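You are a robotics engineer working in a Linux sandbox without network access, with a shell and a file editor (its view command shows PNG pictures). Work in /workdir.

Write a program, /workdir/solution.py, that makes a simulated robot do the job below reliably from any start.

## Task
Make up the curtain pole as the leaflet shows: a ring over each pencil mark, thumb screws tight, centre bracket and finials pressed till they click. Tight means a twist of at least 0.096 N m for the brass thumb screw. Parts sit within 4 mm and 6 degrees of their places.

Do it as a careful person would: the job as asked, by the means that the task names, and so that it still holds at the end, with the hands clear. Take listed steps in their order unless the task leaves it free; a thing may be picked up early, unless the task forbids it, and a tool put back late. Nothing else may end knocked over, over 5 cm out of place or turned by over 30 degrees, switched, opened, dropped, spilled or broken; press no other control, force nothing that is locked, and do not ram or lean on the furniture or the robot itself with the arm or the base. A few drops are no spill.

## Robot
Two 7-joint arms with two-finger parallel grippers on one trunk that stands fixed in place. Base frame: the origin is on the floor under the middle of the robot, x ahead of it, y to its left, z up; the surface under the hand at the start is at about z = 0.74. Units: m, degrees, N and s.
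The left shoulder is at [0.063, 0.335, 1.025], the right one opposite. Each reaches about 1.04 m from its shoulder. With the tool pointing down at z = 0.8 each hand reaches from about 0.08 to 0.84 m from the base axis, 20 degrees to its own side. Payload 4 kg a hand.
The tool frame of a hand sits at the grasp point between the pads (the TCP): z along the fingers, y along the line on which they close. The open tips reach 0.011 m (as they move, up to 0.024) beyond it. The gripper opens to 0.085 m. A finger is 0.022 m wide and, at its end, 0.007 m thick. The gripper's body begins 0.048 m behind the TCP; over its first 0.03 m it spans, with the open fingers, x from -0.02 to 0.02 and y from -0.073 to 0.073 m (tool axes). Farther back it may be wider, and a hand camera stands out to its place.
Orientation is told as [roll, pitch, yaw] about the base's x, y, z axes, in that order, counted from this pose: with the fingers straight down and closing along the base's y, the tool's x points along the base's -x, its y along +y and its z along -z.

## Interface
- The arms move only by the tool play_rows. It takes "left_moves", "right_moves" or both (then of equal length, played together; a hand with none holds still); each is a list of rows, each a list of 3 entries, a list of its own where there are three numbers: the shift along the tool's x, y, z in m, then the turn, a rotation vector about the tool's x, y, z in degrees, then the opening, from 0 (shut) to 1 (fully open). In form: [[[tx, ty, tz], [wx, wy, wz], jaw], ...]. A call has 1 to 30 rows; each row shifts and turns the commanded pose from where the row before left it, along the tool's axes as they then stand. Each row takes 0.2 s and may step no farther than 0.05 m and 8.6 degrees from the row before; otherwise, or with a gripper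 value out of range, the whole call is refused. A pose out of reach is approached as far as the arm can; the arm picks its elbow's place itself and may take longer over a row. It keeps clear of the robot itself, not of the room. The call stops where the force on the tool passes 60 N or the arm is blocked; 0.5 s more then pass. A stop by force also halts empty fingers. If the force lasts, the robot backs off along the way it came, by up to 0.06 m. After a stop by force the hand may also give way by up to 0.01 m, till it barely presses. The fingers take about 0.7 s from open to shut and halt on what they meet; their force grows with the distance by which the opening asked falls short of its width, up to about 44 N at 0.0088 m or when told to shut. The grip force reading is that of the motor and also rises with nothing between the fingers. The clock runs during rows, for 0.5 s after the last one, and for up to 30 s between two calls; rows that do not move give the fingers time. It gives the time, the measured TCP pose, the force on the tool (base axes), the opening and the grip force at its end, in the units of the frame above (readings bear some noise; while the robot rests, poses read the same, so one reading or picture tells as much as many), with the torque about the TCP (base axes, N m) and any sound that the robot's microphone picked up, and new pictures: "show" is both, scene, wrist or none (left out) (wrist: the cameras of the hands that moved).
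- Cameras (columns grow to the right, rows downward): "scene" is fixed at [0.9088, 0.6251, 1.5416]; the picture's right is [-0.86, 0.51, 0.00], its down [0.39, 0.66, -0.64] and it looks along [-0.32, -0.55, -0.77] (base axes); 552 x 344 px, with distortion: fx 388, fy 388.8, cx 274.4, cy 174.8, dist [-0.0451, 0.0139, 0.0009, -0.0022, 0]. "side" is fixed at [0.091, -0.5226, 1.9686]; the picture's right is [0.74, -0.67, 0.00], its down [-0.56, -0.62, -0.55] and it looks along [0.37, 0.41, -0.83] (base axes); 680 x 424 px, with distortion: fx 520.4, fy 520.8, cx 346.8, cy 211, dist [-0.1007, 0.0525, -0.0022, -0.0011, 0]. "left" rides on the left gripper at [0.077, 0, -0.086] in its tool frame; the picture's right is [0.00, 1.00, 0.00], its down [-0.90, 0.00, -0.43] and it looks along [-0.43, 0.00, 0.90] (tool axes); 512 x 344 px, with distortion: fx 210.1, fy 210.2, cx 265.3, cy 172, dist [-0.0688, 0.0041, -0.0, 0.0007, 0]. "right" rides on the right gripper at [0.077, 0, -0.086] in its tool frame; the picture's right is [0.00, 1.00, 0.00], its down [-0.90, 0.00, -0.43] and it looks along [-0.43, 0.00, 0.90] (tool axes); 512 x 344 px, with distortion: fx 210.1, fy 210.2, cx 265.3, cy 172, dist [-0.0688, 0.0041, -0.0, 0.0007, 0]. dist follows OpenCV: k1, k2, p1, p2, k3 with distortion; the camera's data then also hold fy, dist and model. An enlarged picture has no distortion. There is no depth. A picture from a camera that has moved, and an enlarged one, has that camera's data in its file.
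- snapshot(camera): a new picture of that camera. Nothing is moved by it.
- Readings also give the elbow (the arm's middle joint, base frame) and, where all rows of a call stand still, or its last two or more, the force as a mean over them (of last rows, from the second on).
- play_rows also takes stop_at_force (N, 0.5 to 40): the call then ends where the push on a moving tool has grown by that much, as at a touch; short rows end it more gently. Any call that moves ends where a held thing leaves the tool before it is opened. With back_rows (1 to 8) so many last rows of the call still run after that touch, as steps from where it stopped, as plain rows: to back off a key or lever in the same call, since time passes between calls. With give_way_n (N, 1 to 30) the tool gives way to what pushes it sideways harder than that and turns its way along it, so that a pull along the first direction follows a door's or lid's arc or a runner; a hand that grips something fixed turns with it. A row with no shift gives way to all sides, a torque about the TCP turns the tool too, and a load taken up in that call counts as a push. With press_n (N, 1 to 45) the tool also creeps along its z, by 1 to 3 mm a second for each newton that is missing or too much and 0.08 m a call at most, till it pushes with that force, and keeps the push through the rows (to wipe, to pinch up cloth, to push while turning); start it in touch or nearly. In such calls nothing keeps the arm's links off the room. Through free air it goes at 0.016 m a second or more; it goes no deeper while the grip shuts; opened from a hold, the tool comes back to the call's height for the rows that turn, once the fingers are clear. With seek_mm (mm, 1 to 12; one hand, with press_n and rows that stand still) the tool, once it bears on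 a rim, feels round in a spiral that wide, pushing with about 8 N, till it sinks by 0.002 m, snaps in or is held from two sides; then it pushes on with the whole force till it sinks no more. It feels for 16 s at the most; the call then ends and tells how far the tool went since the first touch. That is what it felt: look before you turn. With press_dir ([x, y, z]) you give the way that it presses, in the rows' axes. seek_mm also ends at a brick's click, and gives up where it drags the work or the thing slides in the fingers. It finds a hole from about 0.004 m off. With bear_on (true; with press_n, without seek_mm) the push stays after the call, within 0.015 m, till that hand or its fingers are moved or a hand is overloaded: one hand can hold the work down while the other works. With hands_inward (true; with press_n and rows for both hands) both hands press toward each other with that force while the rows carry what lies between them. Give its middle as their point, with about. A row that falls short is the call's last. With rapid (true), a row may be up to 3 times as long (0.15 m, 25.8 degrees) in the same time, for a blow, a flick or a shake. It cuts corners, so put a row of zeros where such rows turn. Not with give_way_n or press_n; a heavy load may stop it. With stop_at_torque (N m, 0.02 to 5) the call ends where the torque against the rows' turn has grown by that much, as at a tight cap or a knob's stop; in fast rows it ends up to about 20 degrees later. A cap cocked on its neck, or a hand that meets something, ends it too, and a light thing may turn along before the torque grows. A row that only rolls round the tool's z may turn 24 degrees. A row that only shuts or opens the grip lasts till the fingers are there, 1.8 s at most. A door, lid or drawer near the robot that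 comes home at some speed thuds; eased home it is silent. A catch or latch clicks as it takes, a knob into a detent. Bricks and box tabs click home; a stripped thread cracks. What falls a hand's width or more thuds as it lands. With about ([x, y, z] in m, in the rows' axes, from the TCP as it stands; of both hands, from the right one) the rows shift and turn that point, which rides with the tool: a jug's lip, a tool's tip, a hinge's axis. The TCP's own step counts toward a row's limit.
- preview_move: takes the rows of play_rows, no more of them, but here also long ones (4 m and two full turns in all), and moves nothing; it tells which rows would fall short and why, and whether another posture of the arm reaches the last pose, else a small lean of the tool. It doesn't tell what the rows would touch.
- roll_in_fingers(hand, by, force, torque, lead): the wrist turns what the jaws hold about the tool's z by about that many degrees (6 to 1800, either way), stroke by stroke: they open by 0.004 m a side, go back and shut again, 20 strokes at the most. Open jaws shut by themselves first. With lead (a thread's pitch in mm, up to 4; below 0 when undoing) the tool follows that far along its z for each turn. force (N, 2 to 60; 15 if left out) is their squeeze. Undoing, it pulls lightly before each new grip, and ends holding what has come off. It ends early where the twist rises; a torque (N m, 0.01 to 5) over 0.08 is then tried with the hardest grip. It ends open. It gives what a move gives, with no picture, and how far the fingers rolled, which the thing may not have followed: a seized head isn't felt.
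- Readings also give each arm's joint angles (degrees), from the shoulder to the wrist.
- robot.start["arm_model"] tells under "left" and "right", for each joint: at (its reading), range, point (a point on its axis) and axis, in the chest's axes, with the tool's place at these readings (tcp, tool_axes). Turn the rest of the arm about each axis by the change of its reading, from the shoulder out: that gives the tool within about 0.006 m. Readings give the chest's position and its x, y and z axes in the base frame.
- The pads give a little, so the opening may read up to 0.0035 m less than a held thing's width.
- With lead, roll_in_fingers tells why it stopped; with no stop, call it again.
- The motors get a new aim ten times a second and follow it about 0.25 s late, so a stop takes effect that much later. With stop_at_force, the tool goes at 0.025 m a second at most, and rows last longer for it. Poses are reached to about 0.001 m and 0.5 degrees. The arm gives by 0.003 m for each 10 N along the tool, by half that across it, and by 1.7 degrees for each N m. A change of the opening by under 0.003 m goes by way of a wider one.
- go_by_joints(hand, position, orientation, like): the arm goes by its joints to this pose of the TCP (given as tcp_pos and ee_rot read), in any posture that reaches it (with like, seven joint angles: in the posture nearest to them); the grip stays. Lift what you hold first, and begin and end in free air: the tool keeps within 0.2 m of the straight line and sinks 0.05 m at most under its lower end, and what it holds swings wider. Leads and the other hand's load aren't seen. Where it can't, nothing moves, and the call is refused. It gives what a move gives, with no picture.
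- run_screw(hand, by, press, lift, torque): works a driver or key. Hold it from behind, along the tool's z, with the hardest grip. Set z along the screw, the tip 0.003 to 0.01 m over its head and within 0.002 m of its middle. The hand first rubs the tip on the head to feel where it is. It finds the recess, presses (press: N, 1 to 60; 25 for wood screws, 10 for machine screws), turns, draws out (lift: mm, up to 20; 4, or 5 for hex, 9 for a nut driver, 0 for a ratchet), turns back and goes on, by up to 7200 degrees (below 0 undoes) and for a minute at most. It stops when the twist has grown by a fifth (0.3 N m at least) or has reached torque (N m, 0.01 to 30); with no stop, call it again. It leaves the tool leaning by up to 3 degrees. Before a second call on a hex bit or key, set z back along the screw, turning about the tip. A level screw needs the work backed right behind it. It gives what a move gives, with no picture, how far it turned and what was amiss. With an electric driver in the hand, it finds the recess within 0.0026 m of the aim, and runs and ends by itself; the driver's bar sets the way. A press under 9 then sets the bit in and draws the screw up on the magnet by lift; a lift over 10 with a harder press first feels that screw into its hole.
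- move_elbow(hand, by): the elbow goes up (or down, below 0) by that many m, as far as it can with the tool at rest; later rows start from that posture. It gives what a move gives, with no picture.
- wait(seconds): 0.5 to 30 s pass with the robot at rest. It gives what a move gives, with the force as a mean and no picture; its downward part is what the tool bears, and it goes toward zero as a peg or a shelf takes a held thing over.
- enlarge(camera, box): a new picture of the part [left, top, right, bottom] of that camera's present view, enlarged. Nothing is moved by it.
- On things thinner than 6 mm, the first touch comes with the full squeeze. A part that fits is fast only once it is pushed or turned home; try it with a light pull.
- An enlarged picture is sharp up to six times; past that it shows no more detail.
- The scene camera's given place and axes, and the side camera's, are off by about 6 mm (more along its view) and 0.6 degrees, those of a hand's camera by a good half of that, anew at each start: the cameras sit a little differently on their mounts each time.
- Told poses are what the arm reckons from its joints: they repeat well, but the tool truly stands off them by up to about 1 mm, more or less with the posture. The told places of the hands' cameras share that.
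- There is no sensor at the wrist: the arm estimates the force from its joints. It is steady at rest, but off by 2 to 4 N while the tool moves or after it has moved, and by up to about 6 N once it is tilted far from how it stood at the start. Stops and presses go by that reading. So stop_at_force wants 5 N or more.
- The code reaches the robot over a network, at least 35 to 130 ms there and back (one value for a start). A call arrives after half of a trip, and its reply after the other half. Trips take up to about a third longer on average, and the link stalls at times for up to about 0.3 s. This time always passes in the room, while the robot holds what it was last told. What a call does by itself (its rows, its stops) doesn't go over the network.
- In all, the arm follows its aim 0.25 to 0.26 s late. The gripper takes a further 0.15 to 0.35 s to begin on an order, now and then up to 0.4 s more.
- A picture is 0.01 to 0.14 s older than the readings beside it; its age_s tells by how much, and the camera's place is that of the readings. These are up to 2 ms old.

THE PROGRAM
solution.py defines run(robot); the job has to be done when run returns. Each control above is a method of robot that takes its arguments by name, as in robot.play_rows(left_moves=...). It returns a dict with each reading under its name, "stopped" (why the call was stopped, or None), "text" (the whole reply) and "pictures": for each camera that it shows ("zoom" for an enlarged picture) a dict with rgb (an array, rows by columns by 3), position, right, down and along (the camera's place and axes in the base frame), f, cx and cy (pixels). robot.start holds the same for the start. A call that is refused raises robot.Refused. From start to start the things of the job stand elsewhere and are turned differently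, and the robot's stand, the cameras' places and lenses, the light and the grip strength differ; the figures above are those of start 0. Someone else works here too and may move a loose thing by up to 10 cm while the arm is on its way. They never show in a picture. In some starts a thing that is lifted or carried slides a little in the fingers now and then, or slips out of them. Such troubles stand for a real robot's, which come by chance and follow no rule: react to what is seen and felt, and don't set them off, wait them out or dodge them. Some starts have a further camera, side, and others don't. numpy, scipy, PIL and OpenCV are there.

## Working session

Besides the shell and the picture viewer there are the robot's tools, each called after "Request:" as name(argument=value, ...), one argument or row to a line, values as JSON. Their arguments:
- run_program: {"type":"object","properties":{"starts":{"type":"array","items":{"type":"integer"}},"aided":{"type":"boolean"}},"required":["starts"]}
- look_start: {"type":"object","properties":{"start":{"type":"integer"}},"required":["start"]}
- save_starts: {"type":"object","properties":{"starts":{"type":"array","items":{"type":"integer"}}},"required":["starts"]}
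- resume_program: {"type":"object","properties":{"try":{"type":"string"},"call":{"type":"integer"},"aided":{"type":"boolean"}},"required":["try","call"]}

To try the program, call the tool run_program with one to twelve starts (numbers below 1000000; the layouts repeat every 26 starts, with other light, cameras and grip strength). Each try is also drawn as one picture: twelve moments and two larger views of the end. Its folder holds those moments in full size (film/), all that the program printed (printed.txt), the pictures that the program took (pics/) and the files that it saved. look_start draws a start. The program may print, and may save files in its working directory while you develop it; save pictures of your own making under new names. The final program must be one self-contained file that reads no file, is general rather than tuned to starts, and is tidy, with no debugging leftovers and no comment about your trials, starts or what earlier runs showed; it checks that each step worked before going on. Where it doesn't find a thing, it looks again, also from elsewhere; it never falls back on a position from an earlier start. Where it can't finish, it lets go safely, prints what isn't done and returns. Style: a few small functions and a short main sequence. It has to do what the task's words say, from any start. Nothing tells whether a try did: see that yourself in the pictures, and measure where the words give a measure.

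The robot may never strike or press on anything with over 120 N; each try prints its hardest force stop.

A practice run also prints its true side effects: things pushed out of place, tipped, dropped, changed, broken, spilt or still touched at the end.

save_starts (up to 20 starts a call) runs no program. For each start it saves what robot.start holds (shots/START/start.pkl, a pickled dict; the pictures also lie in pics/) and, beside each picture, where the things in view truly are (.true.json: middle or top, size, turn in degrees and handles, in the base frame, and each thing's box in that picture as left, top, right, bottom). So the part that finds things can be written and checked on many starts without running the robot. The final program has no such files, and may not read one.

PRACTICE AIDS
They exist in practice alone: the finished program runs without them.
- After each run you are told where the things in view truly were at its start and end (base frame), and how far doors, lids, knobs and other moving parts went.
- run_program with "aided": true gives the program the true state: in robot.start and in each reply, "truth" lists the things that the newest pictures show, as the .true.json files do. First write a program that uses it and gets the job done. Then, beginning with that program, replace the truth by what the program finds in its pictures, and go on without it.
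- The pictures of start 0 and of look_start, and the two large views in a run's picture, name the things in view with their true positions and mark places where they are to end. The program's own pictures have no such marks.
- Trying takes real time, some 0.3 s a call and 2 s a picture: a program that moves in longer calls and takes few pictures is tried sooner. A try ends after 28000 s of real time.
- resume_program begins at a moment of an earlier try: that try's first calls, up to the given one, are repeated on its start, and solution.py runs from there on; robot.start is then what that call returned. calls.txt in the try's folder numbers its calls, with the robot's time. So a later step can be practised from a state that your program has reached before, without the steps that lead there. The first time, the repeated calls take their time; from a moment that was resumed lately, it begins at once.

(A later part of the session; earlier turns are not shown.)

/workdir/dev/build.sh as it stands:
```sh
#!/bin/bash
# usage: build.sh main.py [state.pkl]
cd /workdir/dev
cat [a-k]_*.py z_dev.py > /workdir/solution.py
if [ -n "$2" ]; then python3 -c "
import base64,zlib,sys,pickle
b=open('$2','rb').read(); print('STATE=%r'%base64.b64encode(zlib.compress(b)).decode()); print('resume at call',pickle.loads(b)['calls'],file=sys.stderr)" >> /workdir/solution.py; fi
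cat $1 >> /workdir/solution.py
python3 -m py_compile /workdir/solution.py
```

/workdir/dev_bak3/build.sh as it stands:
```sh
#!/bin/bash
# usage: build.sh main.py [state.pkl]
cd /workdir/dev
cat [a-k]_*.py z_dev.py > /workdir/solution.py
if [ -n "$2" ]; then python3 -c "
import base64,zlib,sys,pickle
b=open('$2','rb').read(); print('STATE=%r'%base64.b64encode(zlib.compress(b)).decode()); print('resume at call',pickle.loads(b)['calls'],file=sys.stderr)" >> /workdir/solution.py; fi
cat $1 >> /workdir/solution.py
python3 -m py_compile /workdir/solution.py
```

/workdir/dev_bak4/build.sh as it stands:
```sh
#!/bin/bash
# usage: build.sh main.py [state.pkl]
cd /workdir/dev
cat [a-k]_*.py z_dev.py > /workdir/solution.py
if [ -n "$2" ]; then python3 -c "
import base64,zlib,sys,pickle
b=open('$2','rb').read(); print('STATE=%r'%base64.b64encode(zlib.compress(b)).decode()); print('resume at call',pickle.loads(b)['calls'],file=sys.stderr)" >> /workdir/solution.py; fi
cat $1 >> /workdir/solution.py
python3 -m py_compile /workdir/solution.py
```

```bash
cd /workdir/dev; ls; cat m_flat.py; wc -l [a-k]_*.py
```

```text
a_geom.py
b_kin.py
build.sh
c_shape.py
cal_009_start0.pkl
cal_009_start21.pkl
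d_see.py
e_parts.py
f_arm.py
g_find.py
g_survey.py
h_hold.py
i_steps.py
k_main.py
lib0.py
m_1.py
m_10.py
m_2.py
m_3.py
m_3a.py
m_4.py
m_5.py
m_6.py
m_7.py
m_8.py
m_9.py
m_drop.py
m_flat.py
m_full.py
m_quick.py
m_ring.py
m_survey.py
mont.py
off.sh
sec.sh
truth.py
v.py
x_util.py
y_all.txt
y_bench.txt
y_draw.py
y_dropsurvey.txt
y_dropv.txt
y_mat.txt
y_match.txt
y_mock.py
y_off.py
y_plain.txt
y_q.txt
y_seam.txt
y_seam2.txt
y_seq.txt
y_shape.py
y_survey.txt
z_dev.py
def alltruth(cell):
    tt=[]
    for cam in ('scene','side'):
        if cam in cell.robot.start['pictures']:
            for t in cell.call('snapshot',camera=cam).get('truth') or []:
                if not any(o['name']==t['name'] and o['centre']==t['centre'] for o in tt): tt.append(t)
    return tt
def inhand(arm,way):
    ok=see_load(arm); L=way.grip.pose@arm.load.local   # ring as seen in the frame of the ring as planned
    S=inv(way.there); c=L[:3,3]*1000; return f'{int(ok)} c{np.round(c,1)} tilt {min(angle(L[:3,1],Y),angle(-L[:3,1],Y)):.1f} g{arm.gap} f{arm.read("grip_force")}'
@guarded
def run(robot):
    cell=Cell(robot); get_ready(cell); save_state(cell,'1'); arms=list(cell.arms.values())
    rng=np.random.default_rng(int(abs(cell.batten.pose[1,3])*1e6))
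    for n in range(8):
        variant='ABCD'[(n+int(rng.integers(1)))%4]
        try:
            ways=[Way(0.4*rank,arm,grip,None,UPRIGHT) for arm in arms for rank,grip in enumerate(RING.grips)]
            things=[t for t in cell.loose(RING) if t.pose[2,3]>0.77]; way=way_from(t:=things[rng.integers(len(things))],t.pose,ways)
            arm=way.arm; grasp(way); arm.go(shift(z=0.06)@arm.aim,speed=0.08); check_grip(arm)
            spots=free_spots(cell,boxes_of([o for o in cell.things if o is not t])); x,y=[s for s in spots if s[0]>0.6][rng.integers(2)]
            arm=way.arm; T=shift(x,y,0.80)@turn(Z,rng.uniform(-30,30))@turn(X,25*rng.choice([-1,1]))
            T=min([T@inv(t.local),T@turn(Z,180)@inv(t.local)],key=lambda A:strain_at(arm.side,A))
            arm.travel(shift(z=0.06)@T); arm.go(T); arm.open_to(0.02); cell.things.remove(t); cell.call('wait',seconds=4); arm.park()
            flat=[x for x in alltruth(cell) if 'ring' in x['name'] and x['centre'][2]<0.76]
            log('DROP',(x,y),[(x['centre'],x['yaw'],x['tilt']) for x in flat])
            c=min(flat,key=lambda f:np.hypot(f['centre'][0]-x,f['centre'][1]-y))['centre']
            ring=Thing(RING,shift(c[0],c[1],TABLE+0.0024)@turn(X,90)); ring.rivals=[ring.pose]; cell.things.append(ring); look_closer(cell,ring); look_closer(cell,ring)
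            slots=resting_places(cell,ring)[0]
            way=way_from(ring,ring.pose,[w for T in slots for w in ways_to_bring(ring,[CLEARANCE@T],arms)])
            if way is NO_WAY: log('EXP no way'); continue
            arm=way.arm; arm.other.park(); hold=way.here@way.grip.pose; grip=way.grip
            arm.travel(*grip.coming(ring.pose@way.here)[0])
            arm.open_to(max(grip.wide, 0.05)); see_standing(arm, ring, 0.012); arm.open_to(grip.wide)
            arm.go(ring.pose @ hold @ shift(z=-0.05), ring.pose @ hold); see_standing(arm, ring, 0.004)
            T=ring.pose@hold
            if variant in 'CD': T=shift(z=-0.001)@T
            arm.settle(T); err=(arm.pose[:3,3]-T[:3,3])*1000
            arm.open_to(0 if variant in 'AC' else grip.width-0.004); arm.grip=grip; g0=arm.gap
            see_standing(arm, ring, 0.002); ring.pose=ring.pose@way.here@inv(way.there); ring.ride(arm)
            note=f'EXP {variant} {arm.side[0]}{(RING.grips+RING.spare).index(grip)} err{np.round(err,1)} g{g0}'
            try:
                arm.go(shift(z=0.03)@arm.aim,speed=0.08); note+=' | '+inhand(arm,way)
                cell.call('wait',seconds=15); note+=' | '+inhand(arm,way)
                arm.go(shift(z=0.03)@arm.aim,speed=0.08); check_grip(arm)
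                arm.travel(*grip.bringing(way.path,way.there)[0]); note+=' | '+inhand(arm,way)
                set_down(arm,way.path[0]); arm.park()
                note+=' -> '+str([(x['centre'],x['tilt']) for x in alltruth(cell) if 'ring' in x['name'] and np.linalg.norm(ring.pose[:3,3]-x['centre'])<0.02])
            finally: log(note)
        except Exception as e:
            log('EXP ERR',repr(e)[:100],[f'{f.name}:{f.lineno}' for f in traceback.extract_tb(e.__traceback__)])
            for a in cell.arms.values():
                if a.load: cell.things.remove(a.load)
                a.open_to(0.05); back_off(a)
   80 a_geom.py
   65 b_kin.py
   74 c_shape.py
  197 d_see.py
  139 e_parts.py
  350 f_arm.py
   89 g_find.py
  259 g_survey.py
  325 h_hold.py
  470 i_steps.py
   51 k_main.py
 2099 total
```

```bash
cd /workdir/dev; cat h_hold.py
```

```text
# ---------------------------------------------------------------- planning how to take and bring parts

class Grip:
    """A tool pose in a part's frame: the tips reach `beyond` the point, which lies `aside` of the pads' middle."""

    def __init__(self, point, heading, lean, width, beyond, aside=0.0):
        self.pose = pose(point) @ leaning(heading, lean) @ shift(-aside, 0, beyond - tip_reach(width))
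        self.width, self.wide, self.eased = width, min(width + 0.014, FULL_GAP), width + 0.008

    def coming(self, T):
        """Tool poses and openings for taking the part from T and lifting it."""
        tool = T @ self.pose
        return [tool @ shift(z=-0.07), tool, shift(z=0.06) @ tool], [self.wide, self.width]

    def bringing(self, path, S):
        """Tool poses and openings for taking the part, turned by S, along a path from above, and leaving it there."""
        tools = [T @ S @ self.pose for T in path]
        return [shift(z=0.04) @ tools[0]] + tools + [tools[-1] @ shift(z=-0.06)], [self.width] * len(path) + [self.eased]


def across_ring(roll, lean, depth):
    """A grip on the outside of a ring, with the pads' corners this deep behind its plane."""
    lean_sin, lean_cos = np.sin(np.radians(lean)), np.cos(np.radians(lean))
    grip = Grip((0, 0, 0), 90, lean, 2 * (RING_RADIUS + RING_WIRE), depth * lean_sin, (0.011 - depth * lean_cos) * (lean < 90))
    grip.pose = turn(Y, roll) @ grip.pose
    return grip


def turns(axis, step):
    return [turn(axis, a) for a in range(0, 360, step)]


# Grips in order of preference; the later ones also suit a part that lies on its side or stands on its head.
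# Spare grips serve only to move a part to where it can be taken better.
CENTRE.grips = ([Grip((0, 0, 0.068), 0, lean, 0.072, 0.016) for lean in (32, 42, 20, 52, 62, 5)]
                + [Grip((0, 0, 0.068), 0, lean, 0.072, 0.005) for lean in (60, 122)])
POLE.grips = [Grip((0, 0.09, 0), -90, lean, 0.016, beyond)
              for lean, beyond in ((30, 0.008), (15, 0.008), (0, 0.008), (15, 0.003), (0, 0.0055))]
SCREW.grips = ([Grip((0, 0, 0.0115), 0, lean, 0.02, 0.0, -0.011) for lean in (45, 55, 35)]
               + [Grip((0, 0, 0.0115), 0, 0, 0.02, 0.0), Grip((0, 0, 0.0145), 0, 55, 0.02, 0.002),
                  Grip((0, 0, 0.0085), 0, -120, 0.02, 0.003)])
RING.grips = ([Grip((0, 0, 0), 0, lean, 0.005, -0.0145) for lean in (55, 65)]
              + [Grip((0, 0, 0), 0, lean, 0.005, beyond, aside) for lean, beyond, aside in
                 ((42, -0.0125, 0.012), (30, -0.0085, 0.02), (18, -0.006, 0.023))])
RING.spare = [across_ring(roll, lean, depth) for depth in (0.005, 0.0022) for lean in (55, 90, 40)
              for roll in (0, 30, -30, 60, -60, 120, -120, 150, -150, 180)]
END.grips = ([Grip((0, 0, 0.031), 0, lean, 0.014, 0.010) for lean in (62, 70, 55)]
             + [Grip((0, 0, 0.06), 0, lean, 0.014, 0.012) for lean in (5, 25, 40)]
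             + [Grip((0, 0, 0.031), heading, 62, 0.014, 0.005) for heading in (0, 90)])
END.spare = [Grip((0, 0, 0.066), 90, lean, 0.0274, 0.009) for lean in (20, 40)]
FINIAL.grips = ([Grip((0, 0, 0.0335), 0, lean, 0.0325, 0.013) for lean in (-35, -45, 68, 55, -25, 30, 5)]
                + [Grip((0, 0, 0.0335), 0, lean, 0.0325, 0.007) for lean in (-50, 55)])
CENTRE.turns = END.turns = RING.turns = turns(Z, 180)
SCREW.turns = FINIAL.turns = turns(Z, 15)
POLE.turns = turns(Y, 10)

Way = collections.namedtuple("Way", "cost arm grip path there here thing", defaults=(None,) * 6)
NO_WAY = Way(np.inf)
CLEARANCE = shift(z=0.003)       # a part may be let go this far over its resting place if the fingers are in the way


def cheapest(ways):
    return min(ways, key=lambda way: way.cost, default=NO_WAY)


def rated_grips(kind, spare):
    """Grips with a cost for their rank."""
    return [(0.4 * k, g) for k, g in enumerate(kind.grips)] + [(3 + 0.1 * k, g) for k, g in enumerate(kind.spare) if spare]


def easiest(arm, moves, obstacles):
    """The least cost among these moves (each its tool poses and openings), and which move has it."""
    rough = np.array([strain_at(arm.side, tools[-2]) if tools[0][2, 2] < -0.15 else np.inf for tools, _ in moves])
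    best = (np.inf, 0)
    for k in np.argsort(rough):
        if rough[k] >= best[0]:
            break
        best = min(best, (arm.cost(*moves[k], obstacles), k))
    return best


def ways_to_bring(thing, path, arms):
    """The grips with which one of the arms can take the thing along the path."""
    kind, obstacles, ways = thing.kind, arms[0].cell.obstacles([thing]), []
    for arm, (rating, grip) in itertools.product(arms, rated_grips(kind, spare=len(path) == 1)):
        cost, k = easiest(arm, [grip.bringing(path, S) for S in kind.turns], obstacles)
        if np.isfinite(cost):
            ways.append(Way(cost + rating, arm, grip, path, kind.turns[k]))
    return sorted(ways, key=lambda way: way.cost)


def way_from(thing, T, ways):
    """The cheapest of these ways whose grip also suits taking the thing from T."""
    best = NO_WAY
    for way in ways:
        if way.cost < best.cost:
            moves = [way.grip.coming(T @ S) for S in thing.kind.turns]
            cost, k = easiest(way.arm, moves, way.arm.cell.obstacles([thing]))
            best = cheapest([best, way._replace(cost=way.cost + cost, here=thing.kind.turns[k], thing=thing)])
    return best


def free_spots(cell, others):
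    """A few points on the table, between the two arms, with the most room around them."""
    grid = [(x, y) for x in np.arange(0.54, 0.8, 0.02) for y in np.arange(-0.36, 0.37, 0.02) if cell.on_table(x, y)]
    room = [gaps_to(others, np.array([[x, y, TABLE + 0.01, 0]])).min() for x, y in grid]
    merit = [min(r, 0.075) - 0.08 * abs(y) - 0.1 * abs(x - 0.64) for r, (x, y) in zip(room, grid)]
    spots = []
    for k in np.argsort(merit)[::-1]:
        if room[k] > 0.03 and all(np.hypot(*np.subtract(grid[k], spot)) > 0.09 for spot in spots):
            spots.append(grid[k])
    return spots[:5]


def resting_places(cell, thing):
    """For each way in which the thing can rest, the poses in which it may be set down for a new grip."""
    kind, others = thing.kind, boxes_of([t for t in cell.things if t is not thing])
    slots = [T for holder in cell.loose({RING: RACK, POLE: CRADLE}.get(kind)) for T in slots_of(holder)]
    slots = [T for T in slots if all(np.linalg.norm(apply(T, kind.middle) - t.middle) > 0.02 for t in cell.loose(kind))]
    spots = free_spots(cell, others)
    places = [[standing(x, y, TABLE, yaw) @ rest @ shift(*-kind.middle) for x, y in spots for yaw in yaws(kind, rest, 30)]
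              for rest in kind.rests]
    return [slots] + [[T for T in poses if gaps_to(others, moved_balls(T, kind.balls)).min() > 0.01
                       and all(cell.on_table(x, y) for x, y, _ in apply(T, kind.corners))] for poses in places]


def way_by_relay(thing, ways, places, relays):
    """The first leg of a way on which the thing is set down and taken anew, up to so many times."""
    arms, best, onward = list(ways[0].arm.cell.arms.values()), NO_WAY, []
    for poses in places:
        for cost, k in sorted((way_from(thing, T, ways).cost, k) for k, T in enumerate(poses))[:12]:
            if cost + 3 < best.cost:
                firsts = [w._replace(cost=w.cost + cost) for w in ways_to_bring(thing, [CLEARANCE @ poses[k]], arms)]
                best = cheapest([best, way_from(thing, thing.pose, firsts)])
                onward += firsts
    if best is NO_WAY and onward and relays > 1:
        one_per_grip = {(way.arm, way.grip): way for way in sorted(onward, key=lambda way: -way.cost)}
        return way_by_relay(thing, sorted(one_per_grip.values(), key=lambda way: way.cost), places, relays - 1)
    return best


def plan(cell, kind, path, arms):
    """How to begin bringing a loose part of this kind along the path: straight there, or first to a resting place."""
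    things = cell.loose(kind)
    ways = ways_to_bring(things[0], path, arms) if things else []
    best = cheapest(way_from(thing, thing.pose, ways) for thing in things)
    if best.cost > 40 and ways:
        relays = (way_by_relay(thing, ways, resting_places(cell, thing), 3) for thing in things)
        relay = next((way for way in relays if way is not NO_WAY), NO_WAY)
        best = cheapest([best, relay._replace(cost=relay.cost + 20)])
    if np.isinf(best.cost):
        raise Trouble(f"no {kind.name} that can be brought to its place")
    return best


# ---------------------------------------------------------------- taking, carrying and leaving parts

def holds(arm):
    return max(0.0015, arm.grip.width - 0.0045) < arm.gap < arm.grip.width + 0.003


def check_grip(arm):
    expect(holds(arm), f"the {arm.side} hand does not hold the part")


def close_on(arm, thing, grip, hold):
    """Come to a thing from 7 cm off, steering by the camera, and shut the fingers with the tool at `hold` on it."""
    arm.open_to(max(grip.wide, 0.05))
    expect(see_standing(arm, thing, 0.012), f"the {thing.kind.name} is not where it was")
    arm.open_to(grip.wide)
    arm.go(thing.pose @ hold @ shift(z=-0.05), thing.pose @ hold)
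    expect(see_standing(arm, thing, 0.004), f"the {thing.kind.name} is not between the fingers")
    arm.settle(thing.pose @ hold)
    arm.open_to(0)
    arm.grip = grip
    check_grip(arm)
    see_standing(arm, thing, 0.002)


def grasp(way):
    arm, thing = way.arm, way.thing
    arm.other.park()
    arm.travel(*way.grip.coming(thing.pose @ way.here)[0])
    close_on(arm, thing, way.grip, way.here @ way.grip.pose)
    thing.pose = thing.pose @ way.here @ inv(way.there)
    thing.ride(arm)


def check_load(arm):
    check_grip(arm)
    expect(see_load(arm), f"the {arm.load.kind.name} has shifted in the fingers")


def let_go(arm, carrier, local):
    thing = arm.load
    arm.open_to(arm.grip.eased)
    thing.carrier, thing.local, arm.lane = carrier, local, []
    arm.go(arm.pose @ shift(z=-0.06))


def set_down(arm, T):
    """Lower the load to the resting place under T; a rack or cradle there is looked at first."""
    check_grip(arm)
    see_load(arm)
    T = inv(CLEARANCE) @ T
    for holder in arm.cell.loose(RACK) + arm.cell.loose(CRADLE):
        if any(apart(T, slot)[0] < 0.002 for slot in slots_of(holder)):
            in_holder = inv(holder.pose) @ T
            see_standing(arm, holder, 0.004)
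            T = holder.pose @ in_holder
    arm.settle(shift(z=0.024) @ T @ inv(arm.load.local))
    arm.move(shift(z=-0.025) @ arm.aim, speed=0.02, stop_at_force=7)
    arm.load.rivals = [T]
    let_go(arm, None, T)


def carry(way):
    arm, lane = way.arm, way.grip.bringing(way.path, way.there)[0]
    grasp(way)
    arm.go(shift(z=0.06) @ arm.aim, speed=0.08)
    check_grip(arm)
    arm.travel(*lane)
    check_grip(arm)
    arm.lane = lane[:-1]


def put_away(arm):
    """Set the load, if there is one, down wherever that can be done with the present grip."""
    thing, grip = arm.load, copy.copy(arm.grip)
    if thing is None:
        return None
    grip.pose = inv(thing.local)
    for poses in resting_places(arm.cell, thing):
        poses = [CLEARANCE @ T @ S for T in poses for S in thing.kind.turns]
        moves = [grip.bringing([T], UPRIGHT) for T in poses]
        cost, k = easiest(arm, moves, arm.cell.obstacles())
        if np.isfinite(cost):
            arm.other.park()
            arm.travel(*moves[k][0])
            return set_down(arm, poses[k])
    raise Trouble(f"nowhere to set the {thing.kind.name} down")


def note_loss(arm):
    """A part that slipped out while it was being fitted may have stayed on the work; any other has to be found anew."""
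    cell, lost = arm.cell, arm.load
    lost.ride(cell.batten)
    lost.missing = True
    if lost.place is not None and abs(lost.local[2, 3] - lost.place[2, 3]) < 0.012 and arm.lane:
        lost.local = shift(y=lost.local[1, 3] - lost.place[1, 3]) @ lost.place
    else:
        cell.things.remove(lost)


def back_off(arm):
    """Take a hand out of the work: with a load, by the way it came; without, straight back."""
    cell, arm.aim = arm.cell, arm.pose
    if arm.load and not holds(arm):
        note_loss(arm)
    if arm.load and arm.load.fast:
        let_go(arm, cell.batten, arm.load.place)
    elif not arm.load:
        if arm.gap > 0.002 and arm.opening == 0:
            arm.open_to(arm.gap + 0.01)
        if gaps_to(cell.obstacles(), moved_balls(arm.pose, arm.balls())).min() < 0.008:
            arm.move(arm.pose @ shift(z=-0.05), speed=0.05, stop_at_force=15)
    elif arm.lane:
        legs = [min(apart(arm.pose, T)[0] for T in along_path(leg, 0.002)) for leg in zip(arm.lane, arm.lane[1:])]
        offset = np.argmin(np.round(legs, 3))
        arm.move(*arm.lane[offset::-1], speed=0.05, stop_at_force=15)
    arm.lane = []


def recover(cell):
    """After a trouble: free both hands, see anew where everything is, and set down what is still held."""
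    for arm in sorted(cell.arms.values(), key=lambda arm: arm.load is None):
        back_off(arm)
    if cell.batten:
        take_stock(cell, overview_pictures(cell))
    for arm in cell.arms.values():
        put_away(arm)
    settle_doubts(cell, [CENTRE, POLE, SCREW, RING, END, FINIAL])


def fetch(cell, kind, path, arms=None):
    """Bring a loose part of this kind to above the start of a path to its place; gives the arm that holds it."""
    for _ in range(5):
        places = [cell.batten.pose @ T for T in path]
        way = plan(cell, kind, places, arms or list(cell.arms.values()))
        carry(way)
        if way.path is places:
            way.thing.place = path[-1]
            check_load(way.arm)
            check_batten(way.arm, path[0][1, 3])
            check_reach(way.arm, path)
            return way.arm
        set_down(way.arm, way.path[0])
    raise Trouble(f"no good grip on the {kind.name}")


def tool_for(arm, local):
    """The tool pose that puts the load at this pose on the batten."""
    return arm.cell.batten.pose @ local @ inv(arm.load.local)


def check_reach(arm, path):
    """The load may sit in the fingers otherwise than was planned: the hand must still be able to bring it along its path."""
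    tools = [tool_for(arm, T) for T in path]
    gaps = gaps_to(arm.cell.obstacles(), moved_balls(along_path(tools), hand_balls(arm.grip.width)))
    log('    REACH', round(arm.strains(tools)[1].min(), 1), round(gaps.min() * 1000, 1))
    expect(np.isfinite(arm.strains(tools)[1].min()) and gaps.min() > -0.002, f"the {arm.load.kind.name} is held awry")


def on_batten(cell, thing):
    return inv(cell.batten.pose) @ thing.pose


def line_up(arm, local):
    """Bring the load to this pose on the batten, look at both from there, and trim."""
    arm.go(tool_for(arm, local))
    check_load(arm)
    check_batten(arm, local[1, 3])
    arm.settle(tool_for(arm, local))
```

```bash
cd /workdir/dev; ./build.sh m_flat.py; cat i_steps.py
```

```text
# ---------------------------------------------------------------- places on the batten (end is 1 or -1, along its y)

POLE_START, POLE_END, SLEEVE_MIDDLE, SHOE_STOP = 0.002, 0.204, 0.02, 0.1945
DROOP = 2.3          # degrees by which a half pole hangs in the centre bracket until its end bracket carries it
THREAD, THREAD_LENGTH = 6 * 360, 0.006     # from a thumb screw's first touch to its seat
FLUTES = 24
HANGING = POLE_RADIUS + RING_WIRE - RING_RADIUS


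def facing(end):
    return turn(Z, 90 - 90 * end)


def sleeve(end):
    """The frame about which a half pole tilts; y points to the pole's tip."""
    return facing(end) @ shift(0, SLEEVE_MIDDLE, POLE_AXIS)


def pole_place(end, droop=0.0):
    return sleeve(end) @ turn(X, -droop) @ shift(y=POLE_START - SLEEVE_MIDDLE)


def screw_place(end, to_go=0.0):
    return shift(0, SLEEVE_MIDDLE * end, POLE_AXIS + POLE_RADIUS + THREAD_LENGTH * to_go / THREAD)


def around(pole, y, drop=0.0):
    """The place of a ring that is around a seated pole, at this distance along the batten."""
    start, along = pole.local[:3, 3], pole.local[:3, 1]
    return pose(start + along * (y - start[1]) / along[1] + drop * Z)


def seated_at(cell, kind, place):
    middle = pose(kind.middle)
    return next((t for t in cell.seated(kind) if apart(t.place @ middle, place @ middle)[0] < 0.012), None)


def pole_at(cell, end):
    return seated_at(cell, POLE, pole_place(end))


def arm_at(cell, end):
    return cell.arms["left" if end > 0 else "right"]


def rehang_rings(cell, end):
    """The rings follow their half pole."""
    pole = pole_at(cell, end)
    for ring in cell.seated(RING):
        if ring.place[1, 3] * end > 0:
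            ring.local, ring.place = (around(pole, T[1, 3], HANGING) for T in (ring.local, ring.place))


def check_pole(arms, end, droop_spread=0.3):
    """Look at a seated half pole, which has some play in its sleeve."""
    cell = arms[0].cell
    pole, swung = pole_at(cell, end), [turn(Z, degrees * e) for degrees in (1.2, 2.4) for e in ENDS]
    pictures = [arm.look(apply(pole.pose, box((0, 130, 0), (16, 180, 16)))) for arm in arms]
    fits = fits_from(pictures, pole, (0.4, 2, 0.4, droop_spread, 0, 1), cell.batten.pose @ sleeve(end), swung)
    pole.missing = not accept(pole, *fits[0])
    expect(not pole.missing, "the half pole is not in its place")
    rehang_rings(cell, end)


# ---------------------------------------------------------------- pressing, holding down and checking

def hand_boxes(T, gap):
    """The room that a hand takes, roughly."""
    return [(T @ shift(x, 0, z), size) for x, z, size in (
        (0, 0.005, (0.03, gap + 0.03, 0.045)), (0, -0.05, (0.042, 0.6 * gap + 0.085, 0.07)),
        (0, -0.2, (0.088, 0.088, 0.24)), (0.07, -0.135, (0.07, 0.09, 0.125)))]


def bring_tips(arm, points, direction, beside):
    """Bring the shut fingers just short of one of these points of the work, to push along a direction (batten
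    frame), clear of the other hand at the poses `beside`. Gives the poses by which to go back."""
    cell = arm.cell
    toward = [cell.batten.pose @ pose(point, Rotation.align_vectors(direction, -Z)[0].as_matrix()) for point in points]
    tips = [T @ Grip((0, 0, 0.007), heading, lean, 0, 0, -0.009 * (lean > 0)).pose
            for T in toward for lean in (0, 20, 35, 50) for heading in range(0, 360, 30)]
    moves = [([T @ shift(z=-0.06), T, T], [0, 0]) for T in tips]
    room = [(T, np.add(size, 0.04)) for tool in beside for T, size in hand_boxes(tool, arm.other.gap)]
    cost, k = easiest(arm, moves, cell.obstacles(more=room))
    expect(np.isfinite(cost), "no room to press on the work")
    arm.open_to(0)
    arm.travel(*moves[k][0])
    arm.go(moves[k][0][-1])
    return moves[k][0][1::-1]


@contextlib.contextmanager
def held_down(arm, end, beside=()):
    """While this arm pushes along the batten at one end, the other holds it down toward the other end."""
    helper = arm.other
    points = [(0, -0.238 * end, PLATE_TOP), (-0.02, -0.238 * end, PLATE_TOP), (-0.028, -0.13 * end, 0.022)]
    back = bring_tips(helper, points, -Z, [arm.pose, *beside])
    helper.bear_down(25)
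    try:
        yield
    finally:
        helper.move(shift(z=0.03) @ helper.pose)
        helper.aim = helper.pose
    helper.go(back[-1])


def press_till_click(arm, part, direction, forces):
    """Press along a direction, harder each time, until the part has been heard to click."""
    for newtons in forces:
        if not part.fast:
            arm.push(direction, newtons)


def push_with_tips(arm, part, point, direction, forces):
    """Push a seated part home by a point of it: gently, and then with these forces until it clicks."""
    back = bring_tips(arm, [apply(part.local, point)], direction, [arm.other.pose])
    arm.cell.pressed = part
    arm.push(direction, 8, slack=0.012 + apart(part.local, part.place)[0])
    press_till_click(arm, part, direction, forces)
    arm.go(*back)


def push_inward(cell, part, point, end, forces=()):
    arm = arm_at(cell, end)
    arm.park()
    with held_down(arm, end):
        push_with_tips(arm, part, point, -end * Y, forces)


def look_over(cell, y):
    """Bring the nearer hand's camera before this place along the batten; gives the arm."""
    target = apply(cell.batten.pose, (0, y, 0.07))
    arm = arm_at(cell, target[1] + 0.06)
    arm.other.park()
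    view = viewpoint(target, yaw_of(cell.batten.pose), 55, 0.22)
    if np.any(np.greater(apart(arm.pose, view), (0.05, 10))):
        arm.travel(view)
    return arm


def sits(arm, part, lenient=False):
    """Whether a part is seen within 3 mm of its place along the batten, near it otherwise, and hardly turned."""
    middle = apply(part.place, part.kind.middle)
    check_batten(arm, middle[1])
    picture = arm.look(apply(part.pose, part.kind.corners), 0.012)
    spread = (1.5, 3, 1, 3, 0, 5) if part.kind is RING else (1.5, 3, 1, 1, 1, 1)
    frame = arm.cell.batten.pose @ pose(apply(part.local, part.kind.middle))
    part.missing = not accept(part, *fits_from([picture], part, spread, frame, NEARBY)[0])
    expect(not part.missing, f"the {part.kind.name} is not to be seen in its place")
    sure = part.kind is not RING or see_seam(picture, part)
    error, degrees = apply(part.local, part.kind.middle) - middle, apart(part.local, part.place)[1]
    log('    PLACE', part.kind.name, sure, np.round(error * 1000, 1), np.round(rotvec(part.local @ inv(part.place)), 1))
    return abs(error[1]) < 0.003 and np.linalg.norm(error) < 0.007 and (degrees < 15 if lenient else degrees < 5 and sure)


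def confirm(cell, part, mend):
    """Look at a part that has been left on the batten, and mend its seat if need be.
    A ring that is still slightly rolled after that does not hold up the job."""
    for tries_left in (3, 2, 1, 0):
        if sits(look_over(cell, apply(part.place, part.kind.middle)[1]), part, part.kind is RING and not tries_left):
            part.local = part.place
            return
        expect(tries_left, f"the {part.kind.name} is not in its place")
        mend()


def slide_in(arm, start, home, direction, newtons):
    """Slide the load from one pose on the batten to another, a little past it, and see that it got there."""
    arm.cell.pressed = arm.load
    for _ in range(3):
        line_up(arm, start)
        arm.move(tool_for(arm, pose(0.003 * direction) @ home), speed=0.025, stop_at_force=newtons)
        if arm.load.fast:
            return
        check_batten(arm, home[1, 3])
        check_grip(arm)
        see_load(arm)
        log('    SHORT', (home[:3, 3] - on_batten(arm.cell, arm.load)[:3, 3]) * 1000)
        if (home[:3, 3] - on_batten(arm.cell, arm.load)[:3, 3]) @ direction < 0.003:
            return
    raise Trouble(f"the {arm.load.kind.name} does not go in")


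# ---------------------------------------------------------------- the leaflet's steps
# Each step does what is still to be done of it, and then looks at the result.

def make_room(cell):
    """Parts that the growing work would hem in are first moved to where the hands can get at them."""
    work = Thing(WORK, np.eye(4))
    work.carrier = cell.batten
    for thing in cell.loose(SCREW) + cell.loose(END) + cell.loose(FINIAL):
        ways = [Way(rating, arm, grip) for arm in cell.arms.values() for rating, grip in rated_grips(thing.kind, spare=True)]
        cell.things.append(work)
        later, places = way_from(thing, thing.pose, ways).cost, resting_places(cell, thing)
        cell.things.remove(work)
        if later > way_from(thing, thing.pose, ways).cost + 12:
            way = way_by_relay(thing, ways, places, 1)
            if way is not NO_WAY:
                carry(way)
                set_down(way.arm, way.path[0])


def fit_centre_bracket(cell):
    home = shift(z=PLATE_TOP)
    if not seated_at(cell, CENTRE, home):
        start = shift(z=0.022) @ home
        arm = fetch(cell, CENTRE, [start, home])
        slide_in(arm, start, shift(z=0.003) @ home, -Z, 8)
        press_till_click(arm, arm.load, -Z, (12, 20))
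        let_go(arm, cell.batten, home)
    bracket = seated_at(cell, CENTRE, home)

    def press():
        push_with_tips(look_over(cell, 0), bracket, (0, 0, BLOCK_TOP - PLATE_TOP), -Z, (15, 28, 40))

    confirm(cell, bracket, press)
    if not bracket.fast:
        press()
    expect(bracket.fast, "the centre bracket has not clicked")


def fit_pole(cell, end):
    home = pole_place(end)
    if not pole_at(cell, end):
        start = home @ shift(y=0.042)
        arm = fetch(cell, POLE, [start, home], [arm_at(cell, end)])
        with held_down(arm, end, [tool_for(arm, home)]):
            slide_in(arm, start, home, -end * Y, 14)
            arm.load.place = pole_place(end, DROOP)
            let_go(arm, cell.batten, arm.load.place)
    pole = pole_at(cell, end)
    confirm(cell, pole, lambda: push_inward(cell, pole, (0, 0.216, 0), end))


def start_screw(cell, end):
    """Stand a thumb screw in its hole and give it the first part of a turn."""
    resting = screw_place(end, THREAD)
    start = shift(z=0.009) @ resting
    arm = fetch(cell, SCREW, [start, resting, resting @ turn(Z, -20), resting @ turn(Z, -40)])
    arm.load.place = screw_place(end)
    for _ in range(3):
        line_up(arm, start)
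        arm.move(tool_for(arm, shift(z=-0.005) @ resting), speed=0.01, stop_at_force=5)
        height = on_batten(cell, arm.load)[2, 3] - resting[2, 3]
        log('    screw rests at', height * 1000)
        if height < 0.0014:
            break
    arm.move(*[tool_for(arm, shift(z=height - 0.002) @ resting @ turn(Z, -a)) for a in range(0, 41, 8)])
    let_go(arm, cell.batten, screw_place(end, THREAD - 40))


def flute_phase(picture, screw):
    """Where the flutes of a screw's knob stand, as an angle in which a whole turn is one flute."""
    a = np.linspace(0, 2 * np.pi, 240, endpoint=False)
    rim = np.stack([np.c_[r * np.cos(a), r * np.sin(a), np.full(len(a), 0.0217)] for r in (0.0085, 0.009, 0.0095)])
    uv = picture.pixels(apply(picture.view @ screw.pose, rim))
    level = np.log(picture.colours(uv).sum(2) + 10)
    level -= ndimage.uniform_filter1d(level, len(a) // FLUTES, mode="wrap")
    return np.degrees(np.angle(np.sum(level * ~picture.under(picture.blind, uv) * np.exp(1j * FLUTES * a))))


def swings(cell, end, heading, grip, degrees):
    """Tool poses that turn a seated screw clockwise, about this heading of the hand."""
    steps = np.linspace(degrees / 2, -degrees / 2, int(degrees / 8.4) + 2)
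    return [cell.batten.pose @ screw_place(end) @ turn(Z, heading + a) @ grip.pose for a in steps]


def stroke(arm, tools):
    """Grip the knob, turn it through these tool poses, let go and swing back."""
    arm.open_to(0)
    expect(abs(arm.gap - SCREW.grips[0].width) < 0.003, "the fingers have missed the thumb screw")
    arm.move(*tools[1:], spin=45)
    arm.opening = 0.028
    arm.play(arm.still() + arm.rows(tools[-2::-1], 0.1, 45))


def see_knob(arm, screw):
    """Follow the batten, which may shift a little under the strokes, by the knob between the fingers."""
    picture = arm.look(apply(screw.pose, (0, 0, 0.018)), 0.02)
    local = screw.local
    screw.missing = not refit([picture], screw, (5, 5, 0.1, 0.1, 0.1, 0), 0.007)
    expect(not screw.missing, "the thumb screw is not in its hole")
    drift, phase = screw.pose @ inv(local) @ inv(arm.cell.batten.pose), flute_phase(picture, screw)
    arm.cell.batten.pose, screw.local = drift @ arm.cell.batten.pose, local
    return phase


def reach_knob(cell, screw, end):
    """Bring a hand over a screw's knob; gives the arm, and the heading and grip that suit the strokes."""
    choices = [(arm, heading, grip) for arm in cell.arms.values() for heading in range(-60, 61, 15) for grip in SCREW.grips[:3]]
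    moves = [swings(cell, end, heading, grip, 80)[::2] for _, heading, grip in choices]
    obstacles = cell.obstacles([screw])
    costs = [c[0].cost([m[0] @ shift(z=-0.06)] + m, [0.028] * len(m), obstacles) for c, m in zip(choices, moves)]
    expect(np.isfinite(min(costs)), "no room to turn the thumb screw")
    (arm, heading, grip), tools = choices[np.argmin(costs)], moves[np.argmin(costs)]
    arm.other.park()
    arm.travel(tools[0] @ shift(z=-0.06), *tools)
    arm.open_to(0.034)
    check_batten(arm, 0)
    see_knob(arm, screw)
    arm.go(swings(cell, end, heading, grip, 80)[0])
    return arm, heading, grip


def tighten_screw(cell, screw, end):
    """Turn a started screw with long strokes to near its seat, then with short ones until the pads, at their
    hardest grip, slip on the knob twice running: that takes about twice the twist that counts as tight."""
    arm, heading, grip = reach_knob(cell, screw, end)
    to_go = min((screw.local[2, 3] - screw.place[2, 3]) / THREAD_LENGTH, 1) * THREAD
    for count in range(int(to_go - 100) // 80):
        if count % 6 == 0:
            see_knob(arm, screw)
            arm.settle(swings(cell, end, heading, grip, 80)[0])
        stroke(arm, swings(cell, end, heading, grip, 80))
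        screw.local = screw_place(end, to_go - 80 * (count + 1))
    slips, short = 0, 1.5 * 360 / FLUTES
    arm.go(*swings(cell, end, heading + 25, grip, 30), swings(cell, end, heading, grip, short)[0])
    phase = see_knob(arm, screw)
    for _ in range(int(1.2 * THREAD / short)):
        arm.settle(swings(cell, end, heading, grip, short)[0])
        stroke(arm, swings(cell, end, heading, grip, short))
        before, phase = phase, see_knob(arm, screw)
        slips = slips + 1 if abs((phase - before + 180) % 360 - 180) < 50 else 0
        log('    flute', round((phase - before) % 360), slips)
        if slips == 2:
            screw.local, screw.fast = screw.place, True
            break
    arm.go(arm.aim @ shift(z=-0.06))
    expect(screw.fast, "the thumb screw does not get tight")


def fit_screw(cell, end):
    if not seated_at(cell, SCREW, screw_place(end)):
        start_screw(cell, end)
    screw = seated_at(cell, SCREW, screw_place(end))
    if not screw.fast:
        tighten_screw(cell, screw, end)
    confirm(cell, screw, lambda: tighten_screw(cell, screw, end))


def lower_ring(arm, end, y, drop=0.0):
    """Take the ring, which is around the pole, to this place along it, and let it go once it bears on the pole.
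    Let go above the pole or to one side of it, it would roll, and its eyelet would not hang straight down."""
    pole = pole_at(arm.cell, end)
    arm.go(tool_for(arm, around(pole, y, drop)), speed=0.08)
    check_load(arm)
    check_batten(arm, y)
    check_pole([arm], end)
    bearing = around(pole, y, HANGING - 0.001)
    check_reach(arm, [around(pole, y, drop), bearing])
    arm.go(tool_for(arm, bearing), speed=0.02)
    for _ in range(4):
        error = inv(bearing) @ on_batten(arm.cell, arm.load)
        roll = rotvec(error)[1] + np.degrees(error[0, 3] / (RING_RADIUS - RING_WIRE))
        log('    READY', np.round(error[:3, 3] * 1000, 2), np.round(rotvec(error), 1), round(roll, 1))
        if abs(roll) < 1.2 and abs(error[1, 3]) < 0.0012 and abs(error[2, 3]) < 0.0006:
            break
        arm.trim(tool_for(arm, bearing))
    arm.load.place = around(pole, y, HANGING)
    let_go(arm, arm.cell.batten, arm.load.place)


def shift_ring(cell, ring, end, y):
    """Ease a ring that hangs amiss just off the pole, and hang it anew; whatever happens, it is left on the pole."""
    pole, drop = pole_at(cell, end), HANGING + 0.0025
    path = [cell.batten.pose @ T for T in (ring.local, around(pole, ring.local[1, 3], drop), around(pole, y, drop))]
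    ways = [way_from(ring, ring.pose, [way]) for way in ways_to_bring(ring, path, list(cell.arms.values()))]
    way = cheapest(way for way in ways if way.here is way.there)
    expect(way is not NO_WAY, "no room to shift the ring")
    grasp(way)
    try:
        way.arm.go(tool_for(way.arm, around(pole, on_batten(cell, ring)[1, 3], drop)), speed=0.03)
        lower_ring(way.arm, end, y, drop)
    finally:
        if way.arm.load:
            let_go(way.arm, cell.batten, on_batten(cell, ring))


def hang_ring(cell, end, mark):
    pole, y = pole_at(cell, end), mark * end
    if not seated_at(cell, RING, around(pole, y, HANGING)):
        arm = fetch(cell, RING, [around(pole, 0.24 * end), around(pole, y), around(pole, y, HANGING + 0.0006)])
        check_pole([arm], end)
        arm.go(tool_for(arm, around(pole, 0.24 * end)))
        lower_ring(arm, end, y)
    ring = seated_at(cell, RING, around(pole, y, HANGING))
    confirm(cell, ring, lambda: shift_ring(cell, ring, end, y))


@contextlib.contextmanager
def held_level(arm, end, beside):
    """While this arm works at the pose `beside`, the other takes the drooping pole between two rings and levels it."""
    cell, helper, pole = arm.cell, arm.other, pole_at(arm.cell, end)
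    point = np.array([0, (MARKS[0] + MARKS[1]) / 2 - POLE_START, 0])
    holds = [pose(point) @ turn(Y, -roll * end) @ Grip((0, 0, 0), -90, -skew, 0.016, 0.008).pose
             for skew in (15, 0, 30) for roll in (70, 55, 40)]
    moves = [([pole.pose @ hold @ shift(z=-0.06), pole.pose @ hold], [0.03]) for hold in holds]
    cost, k = easiest(helper, moves, cell.obstacles([pole], hand_boxes(beside, arm.gap)))
    expect(np.isfinite(cost), "no room to lift the half pole")
    helper.open_to(0.03)
    helper.travel(*moves[k][0])
    check_pole([helper, arm], end, 0.5)
    helper.settle(pole.pose @ holds[k])
    for opening in (0.0215, 0.018, 0.0145, 0):       # by steps, since a jerk would roll the rings
        helper.open_to(opening)
    in_hand = inv(helper.pose) @ pole.pose
    pole.pose = helper.pose @ shift(y=-apply(in_hand, point)[1]) @ in_hand
    for _ in range(3):
        pivot, in_hand = cell.batten.pose @ sleeve(end), inv(helper.pose) @ pole.pose
        lift = pose(R=Rotation.align_vectors(Y, (inv(pivot) @ pole.pose)[:3, 1])[0].as_matrix())
        helper.settle(pivot @ lift @ inv(pivot) @ helper.pose)
        pole.pose = helper.pose @ in_hand
        check_pole([helper, arm], end, 1)
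        if apart(around(pole, POLE_END * end), shift(0, POLE_END * end, POLE_AXIS))[0] < 0.001:
            break
    yield
    helper.open_to(0.03)
    helper.go(helper.pose @ shift(z=-0.06))


def slide_into_shoe(arm, end, start, home):
    """Lower the end bracket onto the batten beyond the pole's tip, and slide it over the pole into its shoe."""
    for _ in range(3):
        line_up(arm, start)
        arm.move(tool_for(arm, shift(z=-0.008) @ start), speed=0.008, stop_at_force=6)
        sunk = on_batten(arm.cell, arm.load)[2, 3] - PLATE_TOP - 0.0005
        arm.move(tool_for(arm, shift(0, -0.003 * end, sunk) @ home), speed=0.02, stop_at_force=10)
        check_batten(arm, 0.17 * end)
        check_grip(arm)
        if on_batten(arm.cell, arm.load)[1, 3] * end < SHOE_STOP + 0.008:
            return
        arm.go(tool_for(arm, shift(z=-0.004) @ start), speed=0.04)
    raise Trouble("the end bracket does not go into its shoe")


def fit_end_bracket(cell, end):
    home = shift(0, SHOE_STOP * end, PLATE_TOP)
    if not seated_at(cell, END, home):
        start = shift(0, 0.04 * end, 0.004) @ home
        beyond = shift(y=0.016 * end) @ start
        arm = fetch(cell, END, [beyond, start, shift(z=-0.004) @ start, home], [arm_at(cell, end)])
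        with held_level(arm, end, tool_for(arm, home)):
            arm.go(tool_for(arm, beyond))
            slide_into_shoe(arm, end, start, home)
        let_go(arm, cell.batten, home)
    bracket, pole = seated_at(cell, END, home), pole_at(cell, end)
    pole.local = pole.place = pole_place(end, 0.3)
    rehang_rings(cell, end)
    confirm(cell, bracket, lambda: push_inward(cell, bracket, (0, 0.007 * end, 0.02), end))


def fit_finial(cell, end):
    home = facing(end) @ shift(0, POLE_END, POLE_AXIS) @ turn(X, -90)
    if not seated_at(cell, FINIAL, home):
        start = home @ shift(z=0.022)
        arm = fetch(cell, FINIAL, [start, home], [arm_at(cell, end)])
        with held_down(arm, end, [tool_for(arm, home)]):
            slide_in(arm, start, home @ shift(z=0.003), -end * Y, 8)
            press_till_click(arm, arm.load, -end * Y, (10, 14))
            let_go(arm, cell.batten, home)
    finial = seated_at(cell, FINIAL, home)

    def press():
        push_inward(cell, finial, (0, 0, 0.05), end, (12, 18))

    confirm(cell, finial, press)
    if not finial.fast:
        press()
    expect(finial.fast, "the finial has not clicked")
```

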